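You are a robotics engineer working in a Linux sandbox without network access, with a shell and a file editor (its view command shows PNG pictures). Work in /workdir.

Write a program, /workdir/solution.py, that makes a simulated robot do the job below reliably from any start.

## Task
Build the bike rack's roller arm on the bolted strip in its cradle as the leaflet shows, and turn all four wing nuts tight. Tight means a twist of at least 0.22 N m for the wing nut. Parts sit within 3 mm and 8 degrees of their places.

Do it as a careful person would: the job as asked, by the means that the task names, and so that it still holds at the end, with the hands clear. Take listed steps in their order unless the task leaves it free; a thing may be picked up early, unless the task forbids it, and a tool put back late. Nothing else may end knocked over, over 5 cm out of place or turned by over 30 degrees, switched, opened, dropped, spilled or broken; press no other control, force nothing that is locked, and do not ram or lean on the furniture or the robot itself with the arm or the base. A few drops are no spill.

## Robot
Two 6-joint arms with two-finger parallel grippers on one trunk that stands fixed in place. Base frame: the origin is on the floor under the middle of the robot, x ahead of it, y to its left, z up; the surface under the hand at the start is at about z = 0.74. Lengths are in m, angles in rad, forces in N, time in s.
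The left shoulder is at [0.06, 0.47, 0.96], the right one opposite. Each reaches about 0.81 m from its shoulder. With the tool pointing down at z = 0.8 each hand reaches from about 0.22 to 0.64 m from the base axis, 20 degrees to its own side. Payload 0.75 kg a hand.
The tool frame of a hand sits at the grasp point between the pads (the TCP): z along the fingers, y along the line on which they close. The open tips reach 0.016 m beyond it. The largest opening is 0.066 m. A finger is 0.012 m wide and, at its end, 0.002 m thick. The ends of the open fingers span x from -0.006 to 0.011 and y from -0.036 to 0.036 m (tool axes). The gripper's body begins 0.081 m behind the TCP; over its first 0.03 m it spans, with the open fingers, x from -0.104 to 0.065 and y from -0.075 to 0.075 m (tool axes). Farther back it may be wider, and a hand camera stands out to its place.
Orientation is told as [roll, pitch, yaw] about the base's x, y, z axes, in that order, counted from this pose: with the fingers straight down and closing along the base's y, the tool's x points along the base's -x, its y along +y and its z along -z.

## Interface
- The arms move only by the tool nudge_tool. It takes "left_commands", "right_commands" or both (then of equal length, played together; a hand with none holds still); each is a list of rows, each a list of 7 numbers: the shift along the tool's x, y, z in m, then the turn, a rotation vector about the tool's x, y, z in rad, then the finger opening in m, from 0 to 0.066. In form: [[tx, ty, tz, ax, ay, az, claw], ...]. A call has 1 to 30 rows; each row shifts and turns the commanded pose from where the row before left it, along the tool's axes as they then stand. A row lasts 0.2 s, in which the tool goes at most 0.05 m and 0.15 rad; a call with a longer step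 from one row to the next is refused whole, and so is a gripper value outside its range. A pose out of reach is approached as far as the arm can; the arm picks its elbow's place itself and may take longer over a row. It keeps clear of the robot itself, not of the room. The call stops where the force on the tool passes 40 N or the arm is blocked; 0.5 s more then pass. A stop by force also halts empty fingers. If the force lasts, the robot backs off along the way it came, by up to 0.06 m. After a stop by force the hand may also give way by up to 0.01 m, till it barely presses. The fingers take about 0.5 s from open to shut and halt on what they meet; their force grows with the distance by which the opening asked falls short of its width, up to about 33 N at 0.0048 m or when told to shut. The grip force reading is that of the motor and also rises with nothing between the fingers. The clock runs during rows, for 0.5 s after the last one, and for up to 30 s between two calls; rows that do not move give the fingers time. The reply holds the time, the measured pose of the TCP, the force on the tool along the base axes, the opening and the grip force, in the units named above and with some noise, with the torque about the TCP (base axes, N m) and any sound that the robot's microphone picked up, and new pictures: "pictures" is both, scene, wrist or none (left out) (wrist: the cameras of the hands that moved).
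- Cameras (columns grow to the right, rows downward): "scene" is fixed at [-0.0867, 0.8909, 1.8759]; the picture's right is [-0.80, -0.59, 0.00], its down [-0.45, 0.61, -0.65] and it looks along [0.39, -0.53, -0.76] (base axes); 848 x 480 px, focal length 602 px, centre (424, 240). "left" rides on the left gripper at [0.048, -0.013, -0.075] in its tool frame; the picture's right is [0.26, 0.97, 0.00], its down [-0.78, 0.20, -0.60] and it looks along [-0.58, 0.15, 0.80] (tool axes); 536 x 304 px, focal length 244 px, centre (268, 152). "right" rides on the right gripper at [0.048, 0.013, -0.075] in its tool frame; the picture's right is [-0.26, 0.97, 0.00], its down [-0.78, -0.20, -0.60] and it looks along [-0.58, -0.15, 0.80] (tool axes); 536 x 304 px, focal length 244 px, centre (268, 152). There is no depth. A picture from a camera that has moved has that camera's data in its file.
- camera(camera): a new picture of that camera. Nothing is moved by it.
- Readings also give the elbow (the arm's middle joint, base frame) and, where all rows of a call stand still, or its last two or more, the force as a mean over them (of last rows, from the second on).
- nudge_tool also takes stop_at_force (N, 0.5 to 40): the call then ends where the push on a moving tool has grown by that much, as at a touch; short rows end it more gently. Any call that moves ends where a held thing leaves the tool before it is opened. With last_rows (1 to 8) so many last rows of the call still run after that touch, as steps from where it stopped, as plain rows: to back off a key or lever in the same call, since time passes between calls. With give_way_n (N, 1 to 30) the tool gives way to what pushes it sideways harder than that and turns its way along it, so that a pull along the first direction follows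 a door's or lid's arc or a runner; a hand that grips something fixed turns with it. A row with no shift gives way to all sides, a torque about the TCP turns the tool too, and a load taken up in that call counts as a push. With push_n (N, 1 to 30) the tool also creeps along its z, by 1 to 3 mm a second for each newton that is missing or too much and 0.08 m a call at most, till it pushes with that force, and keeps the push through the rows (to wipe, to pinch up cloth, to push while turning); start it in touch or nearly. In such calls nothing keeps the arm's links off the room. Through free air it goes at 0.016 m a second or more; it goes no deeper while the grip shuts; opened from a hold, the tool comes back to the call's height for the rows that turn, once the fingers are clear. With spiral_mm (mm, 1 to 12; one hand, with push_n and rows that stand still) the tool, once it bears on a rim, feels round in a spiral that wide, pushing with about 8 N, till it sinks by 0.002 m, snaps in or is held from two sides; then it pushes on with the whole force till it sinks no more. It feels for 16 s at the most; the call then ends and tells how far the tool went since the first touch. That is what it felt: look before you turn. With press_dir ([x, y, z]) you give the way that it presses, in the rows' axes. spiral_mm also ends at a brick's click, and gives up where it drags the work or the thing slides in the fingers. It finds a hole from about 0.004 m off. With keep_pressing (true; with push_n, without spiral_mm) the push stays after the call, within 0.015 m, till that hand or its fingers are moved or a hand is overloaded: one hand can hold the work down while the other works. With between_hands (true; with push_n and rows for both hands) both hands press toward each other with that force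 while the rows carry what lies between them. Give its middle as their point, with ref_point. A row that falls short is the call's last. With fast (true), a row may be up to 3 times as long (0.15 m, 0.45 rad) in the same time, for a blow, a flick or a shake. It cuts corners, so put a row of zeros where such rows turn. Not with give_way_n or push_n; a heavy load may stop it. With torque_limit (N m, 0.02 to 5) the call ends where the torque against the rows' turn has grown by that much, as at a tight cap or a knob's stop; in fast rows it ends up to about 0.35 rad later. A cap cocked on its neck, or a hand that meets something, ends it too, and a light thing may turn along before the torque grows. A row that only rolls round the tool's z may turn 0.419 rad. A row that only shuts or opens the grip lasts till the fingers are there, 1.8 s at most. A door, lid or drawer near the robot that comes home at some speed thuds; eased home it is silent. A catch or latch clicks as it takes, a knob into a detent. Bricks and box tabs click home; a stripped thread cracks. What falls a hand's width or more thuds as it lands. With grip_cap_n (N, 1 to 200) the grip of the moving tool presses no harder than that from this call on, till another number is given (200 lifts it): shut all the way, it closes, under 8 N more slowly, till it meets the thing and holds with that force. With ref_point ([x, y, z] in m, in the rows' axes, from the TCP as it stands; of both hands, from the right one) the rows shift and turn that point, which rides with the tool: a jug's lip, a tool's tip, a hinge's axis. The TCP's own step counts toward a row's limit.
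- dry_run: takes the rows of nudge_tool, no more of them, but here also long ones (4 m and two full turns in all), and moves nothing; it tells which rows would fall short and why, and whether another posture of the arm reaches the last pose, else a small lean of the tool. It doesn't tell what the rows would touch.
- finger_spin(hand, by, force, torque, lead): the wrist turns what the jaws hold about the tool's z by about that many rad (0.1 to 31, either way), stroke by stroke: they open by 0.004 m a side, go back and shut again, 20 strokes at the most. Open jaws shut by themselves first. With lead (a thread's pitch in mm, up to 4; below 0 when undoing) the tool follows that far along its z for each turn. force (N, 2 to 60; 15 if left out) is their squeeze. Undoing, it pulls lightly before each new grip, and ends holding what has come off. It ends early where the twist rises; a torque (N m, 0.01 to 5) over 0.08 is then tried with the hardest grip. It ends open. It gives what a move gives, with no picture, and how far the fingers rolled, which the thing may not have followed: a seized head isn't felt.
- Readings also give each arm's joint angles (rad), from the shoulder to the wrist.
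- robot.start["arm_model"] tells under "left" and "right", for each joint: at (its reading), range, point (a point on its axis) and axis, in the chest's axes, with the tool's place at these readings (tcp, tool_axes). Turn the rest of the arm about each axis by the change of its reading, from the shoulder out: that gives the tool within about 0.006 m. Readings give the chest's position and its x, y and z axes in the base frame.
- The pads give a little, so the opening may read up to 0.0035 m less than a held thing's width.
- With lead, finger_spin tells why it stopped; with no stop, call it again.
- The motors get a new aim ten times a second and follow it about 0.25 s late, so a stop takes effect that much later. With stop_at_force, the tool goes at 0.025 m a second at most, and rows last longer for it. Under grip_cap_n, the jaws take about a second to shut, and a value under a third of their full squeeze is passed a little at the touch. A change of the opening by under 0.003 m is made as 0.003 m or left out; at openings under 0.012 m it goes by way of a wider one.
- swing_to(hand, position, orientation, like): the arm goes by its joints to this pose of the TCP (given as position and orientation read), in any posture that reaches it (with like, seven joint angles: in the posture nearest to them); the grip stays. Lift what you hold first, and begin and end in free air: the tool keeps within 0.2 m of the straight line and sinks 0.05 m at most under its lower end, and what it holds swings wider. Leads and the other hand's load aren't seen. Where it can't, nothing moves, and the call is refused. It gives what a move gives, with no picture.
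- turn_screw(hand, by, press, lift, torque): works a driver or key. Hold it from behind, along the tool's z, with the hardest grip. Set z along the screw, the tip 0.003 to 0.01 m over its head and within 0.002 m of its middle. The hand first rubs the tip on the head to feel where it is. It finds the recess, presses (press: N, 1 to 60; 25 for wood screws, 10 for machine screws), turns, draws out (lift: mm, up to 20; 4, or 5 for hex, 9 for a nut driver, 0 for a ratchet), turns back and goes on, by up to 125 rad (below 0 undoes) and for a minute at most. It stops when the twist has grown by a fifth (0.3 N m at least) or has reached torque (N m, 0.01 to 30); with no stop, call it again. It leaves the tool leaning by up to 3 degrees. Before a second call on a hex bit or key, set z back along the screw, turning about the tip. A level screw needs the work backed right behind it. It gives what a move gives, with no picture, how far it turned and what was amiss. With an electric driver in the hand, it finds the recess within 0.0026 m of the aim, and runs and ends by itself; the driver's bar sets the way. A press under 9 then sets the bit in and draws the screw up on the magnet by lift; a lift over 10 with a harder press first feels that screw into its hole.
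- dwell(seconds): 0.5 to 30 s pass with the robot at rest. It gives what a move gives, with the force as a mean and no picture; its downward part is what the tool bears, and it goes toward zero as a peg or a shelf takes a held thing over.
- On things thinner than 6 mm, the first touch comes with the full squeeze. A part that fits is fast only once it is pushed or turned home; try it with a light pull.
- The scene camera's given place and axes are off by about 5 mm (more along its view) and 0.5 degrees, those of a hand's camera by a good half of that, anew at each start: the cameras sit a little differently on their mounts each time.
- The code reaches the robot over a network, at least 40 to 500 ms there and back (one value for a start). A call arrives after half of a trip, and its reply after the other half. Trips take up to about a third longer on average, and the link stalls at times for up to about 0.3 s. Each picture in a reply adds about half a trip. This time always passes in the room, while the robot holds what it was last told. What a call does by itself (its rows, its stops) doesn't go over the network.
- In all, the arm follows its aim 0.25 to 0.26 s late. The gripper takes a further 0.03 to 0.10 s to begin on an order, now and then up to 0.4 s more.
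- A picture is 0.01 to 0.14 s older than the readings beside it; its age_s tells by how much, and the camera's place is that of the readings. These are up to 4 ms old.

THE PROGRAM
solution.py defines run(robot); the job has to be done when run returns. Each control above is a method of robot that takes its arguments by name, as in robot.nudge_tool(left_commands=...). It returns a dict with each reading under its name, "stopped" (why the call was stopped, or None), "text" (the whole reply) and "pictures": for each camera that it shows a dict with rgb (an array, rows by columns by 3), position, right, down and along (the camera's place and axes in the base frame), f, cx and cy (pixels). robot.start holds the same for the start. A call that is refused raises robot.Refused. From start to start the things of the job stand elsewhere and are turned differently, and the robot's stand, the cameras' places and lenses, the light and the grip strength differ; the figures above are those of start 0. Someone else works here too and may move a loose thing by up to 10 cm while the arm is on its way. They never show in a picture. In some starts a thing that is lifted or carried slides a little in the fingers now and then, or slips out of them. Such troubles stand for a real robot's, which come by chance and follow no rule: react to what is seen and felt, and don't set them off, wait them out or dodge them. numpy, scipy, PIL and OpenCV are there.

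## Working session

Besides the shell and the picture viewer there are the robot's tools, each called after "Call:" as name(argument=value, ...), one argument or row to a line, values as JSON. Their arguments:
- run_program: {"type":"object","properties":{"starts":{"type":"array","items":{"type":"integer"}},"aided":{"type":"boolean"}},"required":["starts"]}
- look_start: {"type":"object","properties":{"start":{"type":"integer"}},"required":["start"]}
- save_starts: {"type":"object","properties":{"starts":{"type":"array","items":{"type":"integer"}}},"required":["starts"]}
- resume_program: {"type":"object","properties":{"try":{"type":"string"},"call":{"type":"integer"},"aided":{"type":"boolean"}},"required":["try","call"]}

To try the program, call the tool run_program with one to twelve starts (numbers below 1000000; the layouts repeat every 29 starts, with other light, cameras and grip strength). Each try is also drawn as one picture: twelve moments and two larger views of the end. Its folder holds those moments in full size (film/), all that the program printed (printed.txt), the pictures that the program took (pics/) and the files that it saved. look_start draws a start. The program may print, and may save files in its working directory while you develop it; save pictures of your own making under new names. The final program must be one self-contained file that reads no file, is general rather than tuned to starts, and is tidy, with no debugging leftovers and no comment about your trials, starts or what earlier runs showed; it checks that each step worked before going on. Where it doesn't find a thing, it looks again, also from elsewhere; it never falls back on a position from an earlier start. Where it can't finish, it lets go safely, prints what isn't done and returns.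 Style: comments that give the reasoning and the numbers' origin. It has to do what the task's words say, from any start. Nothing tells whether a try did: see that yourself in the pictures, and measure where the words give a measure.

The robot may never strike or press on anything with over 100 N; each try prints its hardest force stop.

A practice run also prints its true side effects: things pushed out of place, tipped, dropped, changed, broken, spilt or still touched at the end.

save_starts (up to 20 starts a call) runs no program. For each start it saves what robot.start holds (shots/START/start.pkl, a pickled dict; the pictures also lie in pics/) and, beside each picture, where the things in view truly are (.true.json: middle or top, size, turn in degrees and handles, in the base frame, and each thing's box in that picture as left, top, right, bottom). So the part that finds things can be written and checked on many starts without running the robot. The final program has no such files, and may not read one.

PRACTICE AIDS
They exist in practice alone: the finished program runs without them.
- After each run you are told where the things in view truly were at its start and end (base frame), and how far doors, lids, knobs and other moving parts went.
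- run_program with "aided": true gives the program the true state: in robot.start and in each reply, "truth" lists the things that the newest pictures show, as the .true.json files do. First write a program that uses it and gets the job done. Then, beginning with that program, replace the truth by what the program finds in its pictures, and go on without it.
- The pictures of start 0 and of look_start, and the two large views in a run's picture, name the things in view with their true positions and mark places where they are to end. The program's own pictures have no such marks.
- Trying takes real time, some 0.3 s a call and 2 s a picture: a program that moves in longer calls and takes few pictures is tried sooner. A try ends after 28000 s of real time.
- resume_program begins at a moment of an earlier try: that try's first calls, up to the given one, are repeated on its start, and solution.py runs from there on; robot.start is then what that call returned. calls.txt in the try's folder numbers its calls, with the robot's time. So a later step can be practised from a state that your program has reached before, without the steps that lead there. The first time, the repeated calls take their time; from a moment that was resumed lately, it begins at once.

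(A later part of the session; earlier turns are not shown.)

View /workdir/pics/v.png

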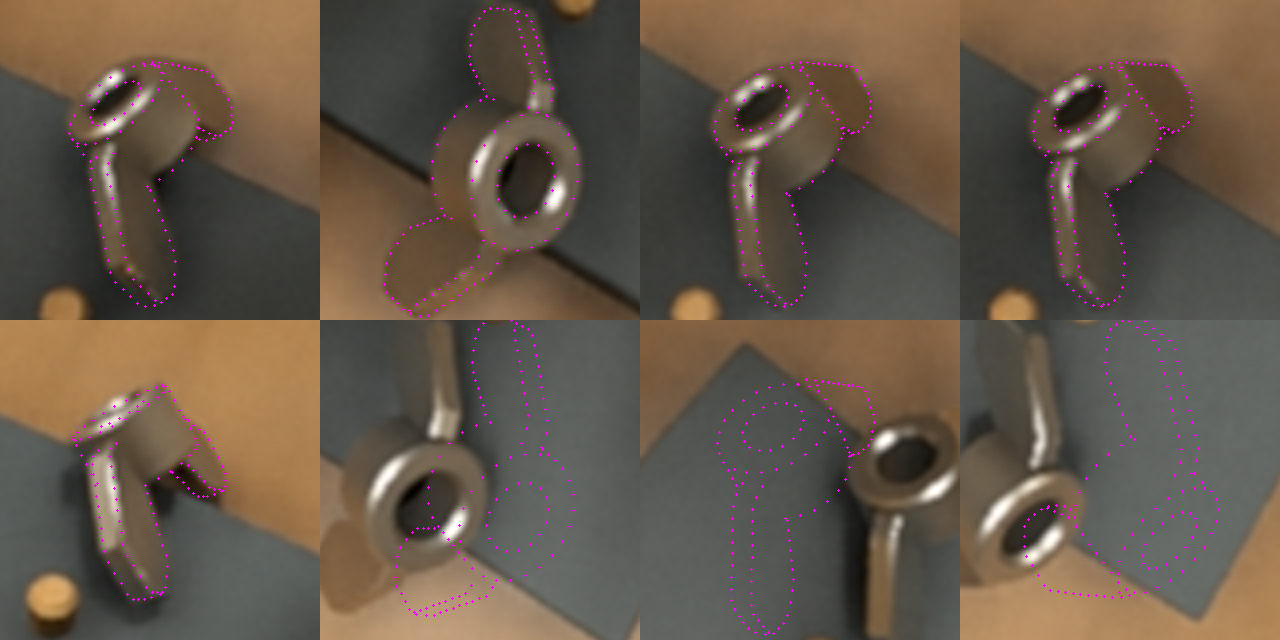

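```bash
cd /workdir && ls src && wc -l src/*.py && cat final.sh && cat src/11_work.py
```

```text
01_base.py
02_solid.py
03_arm.py
04_view.py
05_bench.py
06_fit.py
07_parts.py
08_world.py
09_plan.py
10_find.py
11_work.py
12_strip.py
13_nuts.py
14_run.py
   133 src/01_base.py
   115 src/02_solid.py
   270 src/03_arm.py
   134 src/04_view.py
   317 src/05_bench.py
   109 src/06_fit.py
   110 src/07_parts.py
   173 src/08_world.py
   320 src/09_plan.py
   296 src/10_find.py
   594 src/11_work.py
   208 src/12_strip.py
   173 src/13_nuts.py
    50 src/14_run.py
  3002 total
#!/bin/bash
cat src/*.py | grep -v '^\s*dbg(' > solution.py && python3 -m py_compile solution.py && echo built final && wc -l solution.py && grep -c dbg solution.py


# ---------------------------------------------------------------- taking parts and setting them on bolts

SUPPLY = {WASHER: 4, ROLLER: 2, SHORT: 2, PULLEY: 1, LONG: 1, NUT: 4}
APPROACH = 0.045        # the last look at a part is from this far short of the grasp
GENTLE = 10             # N
SIDES = np.array([far * heading(angle) for far in (0.03, 0.042) for angle in np.arange(12) * np.pi / 6])


def upright(pose):
    """The pose turned about its own place until its z is plumb, with the same end up."""
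    if abs(pose.R[2, 1]) > 0.9:
        return Pose(pose.p, axes(UP, np.cross(UP, pose.R[:, 0])))
    return Pose(pose.p, axes(np.sign(pose.z[2] + 1e-9) * UP, pose.R[:, 1]))


def yaw_of(pose):
    return np.arctan2(pose.R[1, 0], pose.R[0, 0])


class Fitter:
    """The steps with single parts. Each one looks before it acts and checks afterward."""

    def __init__(self, world):
        self.world = world
        self.cradle_lost = False
        self.in_vain = []       # where a part was expected and not seen

    def make_way(self, arm):
        for other in self.world.arms:
            if other is not arm:
                self.world.park(other)

    def tour(self, arm, sights, distance):
        """Views of points, each with the hand's facing and tilt, from this distance or as much farther as is safe."""
        world, views = self.world, []
        self.make_way(arm)
        for point, facing, tilt in sights:
            poses = (look_pose(arm, point, facing, distance + more, tilt, lowest=0.82)
                     for more in np.arange(0, 0.13, 0.03))
            pose = next((pose for pose in poses if pose and world.clearance(arm, pose[None], OPEN)[0] > 0.02), None)
            if pose:
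                arm.opening = OPEN
                world.go(arm, pose)
                views.append(look(arm))
        return views

    def settle(self, part):
        """Takes out what a fit adds to a part that plainly stands or lies on something level."""
        pose = part.pose
        if abs(pose.z[2]) > 0.99:
            pose = upright(pose)
        elif abs(pose.z[2]) < 0.1:
            pose = Pose(pose.p, axes(pose.z * [1, 1, 0], pose.R[:, 1]))
        skin = pose.out(part.kind.skin)
        under = (skin[:, 2] - self.world.floor(skin)).min()
        part.pose = pose.shifted(-under * UP) if -0.006 < under < 0.0025 else pose
        return part

    def find(self, kind, views, middle, reach):
        """Adds the parts of a kind that these views show and that aren't known yet.
        Every close look that was in vain counts against a place."""
        world = self.world
        if not views or not self.missing(kind):
            return
        world.bench.adjust(views, (4, 2), (CRADLE, LEFT_BOARD, RIGHT_BOARD), arms=False, moved=())
        wanted = dict.fromkeys(SUPPLY, 0) | {kind: self.missing(kind) + 1}
        found = [part for raised in (False, True)
                 for part in Search(world, views, raised).parts(wanted, middle, reach, world.loose)]
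        for part in found:
            part.score -= 0.07 * sum(norm(part.pose.p - place) < 0.015 for place in self.in_vain)
        for part in sorted(found, key=lambda part: -part.score):
            on_bolt = min(norm((part.pose.p - world.bolt(index).p)[:2]) for index in range(4)) < 0.008
            known = any(norm(part.pose.p - other.pose.p) < 0.015 for other in world.loose)
            built_in = any(norm(part.pose.p - other.pose.p) < 0.03
                           for other in sum(world.stacks, []) if other.kind is kind)
            if part.score > 0.3 and self.missing(kind) and not (on_bolt or known or built_in):
                dbg("found", kind.name, at=part.pose, score=part.score)
                world.loose.append(self.settle(part))

    def missing(self, kind):
        return SUPPLY[kind] - sum(part.kind is kind for part in self.world.loose + sum(self.world.stacks, []))

    def seek_near(self, kind, point, views=()):
        """Looks round a place where a part was last seen, adding to the views that there are of it."""
        arm = min(self.world.arms, key=lambda arm: norm(arm.shoulder - point))
        sights = [(np.r_[point[:2] + (x, y), 0.755], facing, 0) for x, y, facing in
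                  ((-0.07, 0, 0), (0.05, 0, 0), (0, 0.05, -1.2 * arm.sign), (0, -0.05, 0.9 * arm.sign))]
        self.find(kind, [*views, *self.tour(arm, sights, 0.25)], point, (0.15, 0.15))

    def seek_everywhere(self, kind, round_number=1):
        """Looks all over the table; each round does so with the hand turned otherwise."""
        middle = self.world.cradle.pose.p
        for arm in self.world.arms:
            if self.missing(kind):
                sights = [(middle + (x, arm.sign * y, 0.755), -0.6 * arm.sign * ((k + round_number) % 3), 0)
                          for k, y in enumerate((0.56, 0.44, 0.32, 0.2, 0.06))
                          for x in (-0.17, -0.06, 0.06, 0.17)[::1 - 2 * (k % 2)]]
                self.find(kind, self.tour(arm, sights, 0.25), middle + (0, 0.33 * arm.sign, 0), (0.27, 0.36))

    def find_strip(self, pose, other):
        """Finds a strip within 0.14 m of its last pose, apart from the other strip:
        in a map of the pale wood, then by its edges. Gives its pose and the views."""
        last, other = (np.r_[known.p[:2], yaw_of(known)] for known in (pose, other))
        views = []
        for arm in self.world.arms:
            sights = [(pose.p + (x, arm.sign * y, 0), facing * arm.sign, 0.1)
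                      for x, y, facing in ((-0.03, 0.3, 0), (0.03, 0.24, -1.2), (0, 0.07, 0))]
            views += self.tour(arm, sights, 0.3)
        pale = mosaic(views, View.pale, pose.p[2] + STRIP[2] / 2)
        pale *= (beyond(last, STRIP) < 0.14) & (beyond(other, STRIP) > 0.005)
        x, y, yaw = best_rectangle(pale, STRIP, last[2] + np.arange(-0.6, 0.61, 0.015))
        fit = Fit(Body(STRIP_SHAPE, Pose((x, y, pose.p[2]), about(2, yaw))), views,
                  [slide(0.005, np.eye(3)), twist(0.02, np.eye(3))], sum(self.world.stacks, []))
        dbg("strip found", share=fit.share, count=fit.count, was=pose, now=fit.pose)
        if fit.share < 0.35:
            raise Trouble("a strip is not to be seen")
        return fit.pose, views

    def find_cradle(self):
        """Finds the loose cradle anew, after it may have been pushed."""
        world = self.world
        last = world.bolted.pose.shifted(((BUILT_TOP if world.strip_on else STRIP_TOP) - STRIP[2] / 2) * UP)
        found, views = self.find_strip(last, Pose() if world.strip_on else world.top_strip.pose)
        world.move_cradle(found.p - last.p, yaw_of(found) - yaw_of(last), last.p)
        # The stacks may hide the strip's ends. Its place along its length shows better in what
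        # stands on it and round it.
        frame = world.bolted.pose
        stacked = [Solid(frame.into(part.pose.out(solid.corners)))
                   for part in sum(world.stacks, []) for solid in part.shape.solids]
        marks = Shape(stacked + BOLTED_SHAPE.solids[1:] + fixture_shape(CRADLE, ["stop"]), spacing=0.004)
        fits = [Fit(Body(marks, frame @ Pose((0, y, 0))), views, [slide(0.002)], [world.top_strip], 100, 2)
                for y in np.arange(-0.06, 0.061, 0.006)]
        dbg("cradle", shares=[fit.share for fit in fits], off=max(fits, key=lambda fit: fit.share).pose.p - frame.p)
        world.move_cradle(max(fits, key=lambda fit: fit.share).pose.p - frame.p, 0, frame.p)
        self.cradle_lost = False

    def recognise(self, part, view):
        """Fits a loose part to a close view. Tells whether it is there."""
        kind, raised = part.kind, self.world.on_shelf(part.pose.p)
        search = Search(self.world, [view], raised)
        others = [other for other in self.world.loose if other is not part and norm(other.pose.p - part.pose.p) < 0.1]
        unsure = [slide(0.003), slide(0.0007, [UP]), twist(0.12), twist(0.06, np.eye(3)[:2])]
        fits = [Fit(part, [view], unsure, others)]
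        if kind is NUT or search.judge(kind, fits[0], [view]) < 0.5:        # it may lie otherwise than was thought
            rival = Search(self.world, [view] + part.views, raised).part_at(kind, part.pose.p, others)
            fits += [Fit(rival, [view], unsure, others)] if rival else []
        # Steel mirrors the table at some angles; from this close, a good outline is proof enough.
        scores = [max(search.judge(kind, fit, [view]), fit.share - 0.2) - 0.03 * k for k, fit in enumerate(fits)]
        dbg("recognise", kind.name, scores=scores, shares=[fit.share for fit in fits], was=part.pose, now=[fit.pose for fit in fits])
        if max(scores) > 0.3:
            part.pose, part.views = fits[np.argmax(scores)].pose, [view] + part.views[:3]
            self.settle(part)
        return max(scores) > 0.3

    def check(self, part, view):
        """Whether a loose part is still there; if not, it is sought nearby."""
        if self.recognise(part, view):
            return True
        self.world.loose.remove(part)
        self.in_vain.append(part.pose.p)
        self.seek_near(part.kind, part.pose.p)
        return False

    def come_near(self, move):
        """Takes a last look at a part from close by.
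        Gives the tool's pose on it, or None if it lies otherwise than was planned for."""
        world, part, arm = self.world, move.part, move.arm
        planned = part.pose @ move.grasp
        approach = backed(planned, APPROACH)
        self.make_way(arm)
        Hands(arm).grip(OPEN if world.clearance(arm, approach[None], OPEN)[0] > 0.008 else opening_for(move.width))
        world.go(arm, approach)
        if not self.check(part, look(arm)):
            return None
        tool = part.pose @ move.grasp
        if norm(tool.p - planned.p) > 0.005 or norm(turn_vector(tool.R @ planned.R.T)) > 0.2:
            part.failures += 0.1
            return None
        return tool

    def drag(self, move):
        """Presses the shut fingertips on a part with a few newtons, and draws it over the table."""
        part, arm, hands = move.part, move.arm, Hands(move.arm)
        shift, tool = move.stop.p - part.pose.p, self.come_near(move)
        if tool:
            part.failures, part.dragged = part.failures + 0.3, unit(shift)
            hands.grip(0)
            hands.creep([tool], tool.z)
            # The fingertips may bear on the part already; in free air, the joints' friction reads as up to 5 N.
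            steps, sink = np.linspace(0, 1, 8)[:, None], 0.007 * ramp(-arm.force[2], -14, -5) * UP
            hands.follow([tool.shifted(np.vstack([-steps * sink, steps * shift - sink]))])
            part.pose = part.pose.shifted((arm.pose.p - tool.p) * [1, 1, 0])
            dbg("dragged", off=arm.pose.p - tool.p, force=arm.force)
            hands.line([backed(arm.pose, APPROACH).shifted(0.005 * UP)], 0.015)
            hands.grip(OPEN)
            self.check(part, look(arm))

    def take(self, move):
        """Picks a part up. Tells False if a new plan is needed."""
        world, part, arm, hands = self.world, move.part, move.arm, Hands(move.arm)
        tool, opening = self.come_near(move), opening_for(move.width)
        if not tool:
            return False
        approach = arm.pose
        # Fingers that have missed a part were most likely too high.
        tool = world.on_floor(tool.shifted(-0.002 * (part.failures >= 1) * UP), opening)[0]
        part.failures += 1
        hands.grip(opening)
        hands.creep([tool], tool.z)
        if world.on_floor(tool.shifted(-0.0015 * UP), opening)[1] > 0:      # the arm's height is unsure by that much
            hands.touch_down()
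        off = tool.into(arm.pose.p)
        dbg("at grasp", off=off, tool=tool)
        if norm(off) > 0.005:
            hands.line([approach])
            raise Trouble(f"the fingers met something on their way to a {part.kind.name}")
        # A lying nut offers the pads only the thin edges of its wings, and the full squeeze would flip it out.
        hands.grip(0, GENTLE if part.kind is NUT and move.stop else 200)
        dbg("closed", width=arm.width, expected=move.width)
        # The pads give by up to 3.5 mm; an eight-sided part is 3 mm wider over its corners;
        # a wing may turn flat between them.
        width = arm.width
        if not (EMPTY if move.width == WING_WIDTH else move.width - 0.0045) < width < move.width + 0.004:
            hands.grip(opening)
            hands.line([approach])
            raise Trouble(f"the fingers closed to {width:.4f} m on a {part.kind.name}")
        world.loose.remove(part)
        held = arm.pose.inv() @ part.pose
        arm.held = Part(part.kind, Pose(held.p * [1, 0, 1] + move.grasp.inv().p * [0, 1, 0], move.grasp.R.T))
        arm.held.failures, arm.held.stops = part.failures - 1, part.stops
        hands.shift(0.012 * UP, 0.006)
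        hands.shift(0.03 * UP)
        return True

    def fit_held(self, arm, view, size=1.0):
        """Finds how the part sits in the fingers, and tells whether it shows there. They centre it and square it
        to their faces; it may slide and swivel between them."""
        held, tool = arm.held, view.tool
        body, (x, y, z) = Body(held.shape, tool @ held.pose), tool.R.T
        unsure = [slide(0.003 * size, [x, z]), slide(0.0004, [y]), twist(0.13 * size, [y]), twist(0.03, [x, z])]
        if held.kind in STRIP_ENDS.values():      # both hands keep it level, but it may roll between the fingers
            x, y, z = body.pose.R.T
            unsure = [slide(0.003 * size, [y, z]), slide(0.0015 * size, [x]),
                      twist(0.1 * size, [y]), twist(0.015, [x, z])]
        if held.kind.sides < 12:
            unsure.append(twist(0.15 * size, [body.pose.z]))
        fit = Fit(body, [view], unsure)
        dbg("held", held.kind.name, share=fit.share, count=fit.count, was=held.pose, now=tool.inv() @ fit.pose)
        if fit.share > 0.35:
            held.pose = tool.inv() @ fit.pose
        return fit.share > 0.35 or (size < 2.5 and self.fit_held(arm, view, 2.5))

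    def see_held(self, arm, size=1.0):
        view = look(arm)
        if not self.fit_held(arm, view, size):
            raise Trouble(f"the {arm.held.kind.name} does not sit in the fingers as it should")
        return view

    def hiding(self, view):
        """What may stand between the camera and a bolt."""
< truncated lines 295-365 >
...dings give `depth` and `aside` to 3 mm only,
        so a look into the hole overrules them: 7 mm stand for on, 3 mm for in need of another push."""
        nut = view.tool @ view.arm.held.pose
        plain = end_in_hole(view, nut)
        dbg("hole", plain=-9.0 if plain is None else plain)
        if plain is not None and plain > 0.8:
            # From straight above, the end shows in the hole even before the nut is down.
            unsure = first and depth < 0.0045 and angle_between(view.camera.p - nut.p, nut.z) < 0.3
            return 0.003 if unsure else 0.007
        # A nut has under 2 mm of play. One that seems farther off may hang on the tip's flank,
        # and must be deeper to count.
        depth = (depth - 0.0022 * ramp(aside, 0.002, 0.003)) * (aside < 0.005)
        return min(depth, 0.003) if plain is not None and plain < 0.4 else depth

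    def thread(self, hands, indices, tool_axes):
        """Brings the hole under each hand over its bolt and presses it on.
        Gives the bolts' poses as the hands see them, and how far the part has gone on."""
        world, arms, kind = self.world, hands.arms, hands.arms[0].held.kind
        bolts = [world.bolt(index) for index in indices]
        # As it begins to sink, the arm drifts ahead by a millimetre or so.
        # The aim allows for that, and more after a miss.
        leads = np.tile([-0.0006, 0, 0], (len(arms), 1))

        def over(height, shifts=0 * leads):
            """The tools' poses with the part upright, its underside this high over the bolt's tip."""
            rise = (BOLT_TIP - BOLT_TOP + height + kind.length / 2) * UP
            return [upright(Pose(bolt.p + shift + rise, turned @ arm.held.pose.R)) @ arm.held.pose.inv()
                    for arm, bolt, turned, shift in zip(arms, bolts, tool_axes, shifts)]

        def offsets(bolts):
            return np.array([(arm.pose @ arm.held.pose).p - bolt.p for arm, bolt in zip(arms, bolts)])

        def measure(first):
            """How far the part's underside is below the tips (0 if it is beside one or askew),
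            and each hole's offset."""
            views = [self.see_held(arm) for arm in arms]
            offs, tilt = offsets(bolts), max(angle_between(arm.pose.R @ arm.held.pose.z, UP) for arm in arms)
            depth, aside = BOLT_TIP - BOLT_TOP + kind.length / 2 - offs[:, 2].max(), norm(offs[:, :2]).max()
            dbg("pressed", kind.name, depth=depth, off=offs, tilt=tilt)
            depth = self.nut_depth(views[0], depth, aside, first) if kind is NUT else depth * (aside < 0.005)
            return depth * (tilt < 0.25), offs * [1, 1, 0]

        used, unseen = np.zeros((len(arms), len(SIDES))), 0
        for _ in range(7):
            seen = [self.glimpse_bolt(hands, over(0.018), k, index, used[k]) for k, index in enumerate(indices)]
            # The top strip's holes are as far apart as the bolts, so along it both hands must see the same offset.
            dbg("glimpse", spread=1e3 * np.ptp(offsets(seen) @ world.bolted.pose.R[:, 1]) if all(seen) else -1)
            if not all(seen) or np.ptp(offsets(seen) @ world.bolted.pose.R[:, 1]) > 0.004:
                unseen += 1
                self.cradle_lost = unseen > 2
                if self.cradle_lost:
                    raise Trouble("a bolt is not to be seen where it was")
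                continue
            bolts = seen
            hands.line(over(0.018), 0.012)
            hands.creep(over(0.008), -UP)
            fits = [self.fit_site(index, self.see_held(arm, 0.4), bolt, 0.0006)
                    for arm, index, bolt in zip(arms, indices, bolts)]
            dbg("second", share=[fit.share for fit in fits], off=[fit.pose.p - bolt.p for fit, bolt in zip(fits, bolts)])
            bolts = [fit.pose if fit.share > 0.5 else bolt for fit, bolt in zip(fits, bolts)]
            hands.creep(over(0.003), -UP)
            dbg("before", off=offsets(bolts))
            # A part that misses stops within 2 mm of the tip's height; a nut that fits, 5 to 8 mm under it. In between,
            # the hole's rim is on the tip's flank, and a further push takes it on. Pushed hard, a nut spins out of the
            # fingers.
            push, least, most = (0.013, 0.0045, 0.0095) if kind is NUT else (0.015, 0.0055, 0.03)
            hands.press(push, over(0.003, leads))
            depth, offs = measure(True)
            if 0.002 < depth < least and (len(arms) == 1 or norm(offs).max() < 0.0015):
                hands.press(push - 0.009, [pose.shifted(-0.5 * off) for pose, off in zip(hands.poses, offs)])
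                depth, offs = measure(False)
            if least < depth < most:
                return bolts, depth
            leads = np.clip(leads - 0.2 * offs, -0.002, 0.002)
            hands.shift(0.028 * UP, 0.008)
        raise Trouble(f"the {kind.name} does not go onto its bolt")

    def set_on(self, arm, index):
        """Threads the held part on a bolt, lowers it and lets go."""
        world, held, hands, kind = self.world, arm.held, Hands(arm), arm.held.kind
        ends = [held.pose] + [held.pose @ Pose(R=about(0, np.pi))] * (kind is not NUT)
        settings = [Planner(world, kind, index).setting(arm, end.inv()) for end in ends]
        end = np.argmin([setting[0] for setting in settings])
        cost, tool_axes, lowest = settings[end]
        if cost == NO_WAY:
            raise Trouble(f"the {kind.name} sits in the fingers so that it can't be set on its bolt")
        held.pose = ends[end]
        (bolt,), depth = self.thread(hands, [index], [tool_axes])
        if BOLT_TIP - depth > lowest + 0.003 and kind is not NUT:
            hands.lower(BOLT_TIP - depth - lowest - 0.001)
        turned = arm.pose.R @ held.pose.R
        arm.held = None
        hands.grip(opening_for(kind.width))
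        self.rise(arm, bolt.p[2] + (0.026 if kind is NUT else 0.018))
        hands.grip(OPEN)
        if not self.is_seated(kind, index, look(arm), bolt, [turned]) and not self.seek_on_bolt(kind, index):
            raise Trouble(f"the {kind.name} is not to be seen on its bolt")

    def rise(self, arm, height):
        """Straight up, until the fingertips are at this height."""
        for _ in range(3):
            rise = height - arm.pose.out(hand_points(arm, arm.width)[0])[:, 2].min()
            if rise > 0.003:
                Hands(arm).shift(rise * UP, 0.015)

    def fit_nut(self, index, guess, views, height, lean, fresh=False):
        """How surely some views show a nut on a bolt (0: not at all), and its pose. `height` and `lean` tell how
        unsure those are. A `fresh` nut may have fallen beside the bolt, so it must show the bolt's end in its hole."""
        world, best, pose = self.world, 0, guess
        unsure = [slide(0.0015), slide(height, [UP]), twist(0.2), twist(lean, np.eye(3)[:2])]
        yaws, pivot = np.arange(9) * np.pi / 9, np.r_[guess.p[:2], STRIP_TOP - STRIP[2]]
        # The bolted strip can rock in its cradle by 0.1 rad, which moves a nut by 13 mm. Sought that widely,
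        # the wings also fit the strip's edges, so such a fit needs a higher score.
        widely = (-0.1, -0.066, -0.033, 0.033, 0.066, 0.1)
        for rocks, turns, least in (([0], [0], 0.45), ([0], yaws[1:], 0.5), (widely, yaws, 0.6)):
            starts = [guess.turned(yaw * UP).turned(rock * world.bolted.pose.R[:, 1], pivot)
                      for yaw in turns for rock in rocks]
            fit = max((Fit(Part(NUT, start), views, unsure, [world.bolted]) for start in starts),
                      key=lambda fit: fit.share)
            off = fit.pose.p - guess.p
            score = nut_score(fit, views) * (abs(off[2]) < 0.005 and norm(off[:2]) < 0.015)
            if fresh and (end_in_hole(views[0], fit.pose) or 0) < 0.27:
                score = 0
            dbg("nut", index, len(views), share=fit.share, score=score, was=guess, now=fit.pose, height=fit.pose.out(NUT_FOOT)[2] - BUILT_TOP)
            if score > max(least, best + 0.04):
                best, pose = score, fit.pose
            if best > SURE_NUT:
                world.note_bolt(index, pose.out(NUT_FOOT))
                break
        return best, pose

    def is_seated(self, kind, index, view, bolt, turns):
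        """Whether a view shows such a part, turned in one of these ways, as the next one on a bolt.
        If so, it is noted."""
        world = self.world
        place = bolt.p + (world.seat(index, kind) + kind.length / 2 - BOLT_TOP) * UP
        starts = [upright(Pose(place, turned)) for turned in turns]
        if kind is NUT:         # it sits loosely on the thread's start until it is turned, and may lean
            score, pose = self.fit_nut(index, starts[0], [view], 0.002, 0.1, fresh=True)
            seated, place = score > SURE_NUT, np.r_[pose.p[:2], place[2]]
        else:
            unsure = [slide(0.001), slide(0.002, [UP]), twist(0.15), twist(0.02, np.eye(3)[:2])]
            fits = [Fit(Part(kind, start), [view], unsure, world.stacks[index] + [world.bolted]) for start in starts]
            fit = max(fits, key=lambda fit: fit.share)
            dbg("seat", kind.name, share=fit.share, count=fit.count, was=Pose(place, fit.pose.R), now=fit.pose)
            seated, pose = fit.share > 0.4 and abs(fit.pose.p[2] - place[2]) < 0.004, fit.pose
        if seated:
            world.stacks[index].append(Part(kind, Pose(place, pose.R)))
        return seated

    def seek_on_bolt(self, kind, index):
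        """Looks from other sides whether such a part is the next one on a bolt.
        If not, it may have fallen beside it."""
        bolt = self.world.bolt(index)
        arm = min(self.world.arms, key=lambda arm: norm(arm.shoulder - bolt.p))
        point = np.r_[bolt.p[:2], self.world.seat(index, kind) + kind.length / 2]
        turns = about(2, np.arange(0, 2 * np.pi / kind.sides, 0.3))
        views = self.tour(arm, [(point, facing * arm.sign, 0.15) for facing in (0, -1.2)], 0.17)
        if any(self.is_seated(kind, index, view, self.see_bolt(index, view) or bolt, turns) for view in views):
            return True
        self.seek_near(kind, bolt.p, views)
        return False

    def put_down(self, arm, stop):
        """Lays the held part on the table, and looks how it has come to lie."""
        world, held, hands = self.world, arm.held, Hands(arm)
        kind, opening = held.kind, opening_for(arm.width + 0.002)
        tool = stop @ held.pose.inv()
        world.go(arm, tool.shifted(0.03 * UP))
        # A pinched nut may have swivelled beyond telling. No harm: the soft arm feels the table.
        self.fit_held(arm, look(arm))
        # The tool keeps its planned axes and sinks until the part or a fingertip is on the table.
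        down = resting(kind, stop.p * [1, 1, 0] + TABLE * UP, tool.R @ held.pose.R)
        tool = world.on_floor(down @ held.pose.inv(), opening)[0]
        hands.creep([tool.shifted(0.004 * UP)], -UP)
        hands.press(0.005)
        pose = arm.pose @ held.pose
        arm.held = None
        hands.grip(opening)
        if kind is NUT and pose.z[2] > 0.72:
            pose = upright(Pose(pose.out(NUT_FOOT) - NUT_FOOT, pose.R))
        part = Part(kind, resting(kind, pose.p * [1, 1, 0] + TABLE * UP, pose.R))
        part.failures, part.stops = held.failures, held.stops + 1
        world.loose.append(part)
        hands.line([backed(arm.pose, APPROACH).shifted(0.005 * UP)], 0.015)
        hands.grip(OPEN)
        self.check(part, look(arm))

    def empty(self, arm):
        """Lays what a hand holds on the free table. Tells whether it held anything."""
        held = arm.held
        if arm.holds():
            self.rise(arm, max(arm.pose.p[2], TABLE + 0.04))
            stop = any_stop(self.world, arm, held.kind, held.pose.inv())
            if stop is None:
                raise Trouble(f"there is no free place for the {held.kind.name}")
            held.failures += 0.5
            self.put_down(arm, stop)
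            return True
        if arm.opening == 0:
            Hands(arm).grip(opening_for(arm.width))
        self.rise(arm, arm.pose.p[2] + 0.01)
        return False

    def recover(self, arm, kind, index):
        """After trouble, empties the hand and finds out where the part is now."""
        last = arm.pose.p
        at_bolt = norm((last - self.world.bolt(index).p)[:2]) < 0.03
        # A nut that spins out from between the pads as it is pressed has taken the thread.
        # Fingers that have closed on its hub or on a wing would lift the whole work by it.
        if at_bolt and kind is NUT and arm.holds() and arm.width < 0.03:
            if (arm.pose @ arm.held.pose).out(NUT_FOOT)[2] < BOLT_TIP:
                arm.held = None
        if not self.empty(arm) and self.missing(kind):
            if at_bolt:
                self.seek_on_bolt(kind, index)
            else:
                self.seek_near(kind, last)

    def bring(self, kind, index):
        """Gets a part of this kind onto a bolt."""
        world, count, arm = self.world, len(self.world.stacks[index]), None
        searches = lost = 0
        for _ in range(25):
            try:
                if arm:
                    self.recover(arm, kind, index)
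                if self.cradle_lost:
                    self.find_cradle()
                    if self.missing(kind):
                        self.seek_on_bolt(kind, index)
                if len(world.stacks[index]) > count:
                    return
                arm, move = None, Planner(world, kind, index).plan([part for part in world.loose if part.kind is kind])
                if move.part is None:
                    searches += 1
                    if searches > 3:
                        break
                    world.loose = [part for part in world.loose if part.kind is not kind]
                    self.seek_everywhere(kind, searches)
                    # A part that is nowhere on the table may be on the bolt after all,
                    # and this elsewhere than was thought.
                    self.cradle_lost = not any(part.kind is kind for part in world.loose)
                    continue
                dbg("move", kind.name, index, move.arm.side, cost=move.cost, at=move.part.pose, stop=move.stop, tool=move.part.pose @ move.grasp)
                arm = move.arm
                if move.width == 0:
                    self.drag(move)
                elif self.take(move):
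                    if move.stop:
                        self.put_down(arm, move.stop)
                    else:
                        self.set_on(arm, index)
                        return
                arm = None
            except Trouble as trouble:
                print(f"Trying again: {trouble}.")
                dbg("trouble", str(trouble))
                lost = lost + 1 if self.cradle_lost else 0
                if lost > 3:
                    break
        raise Trouble(f"no {kind.name} could be brought onto bolt {index + 1}")
```

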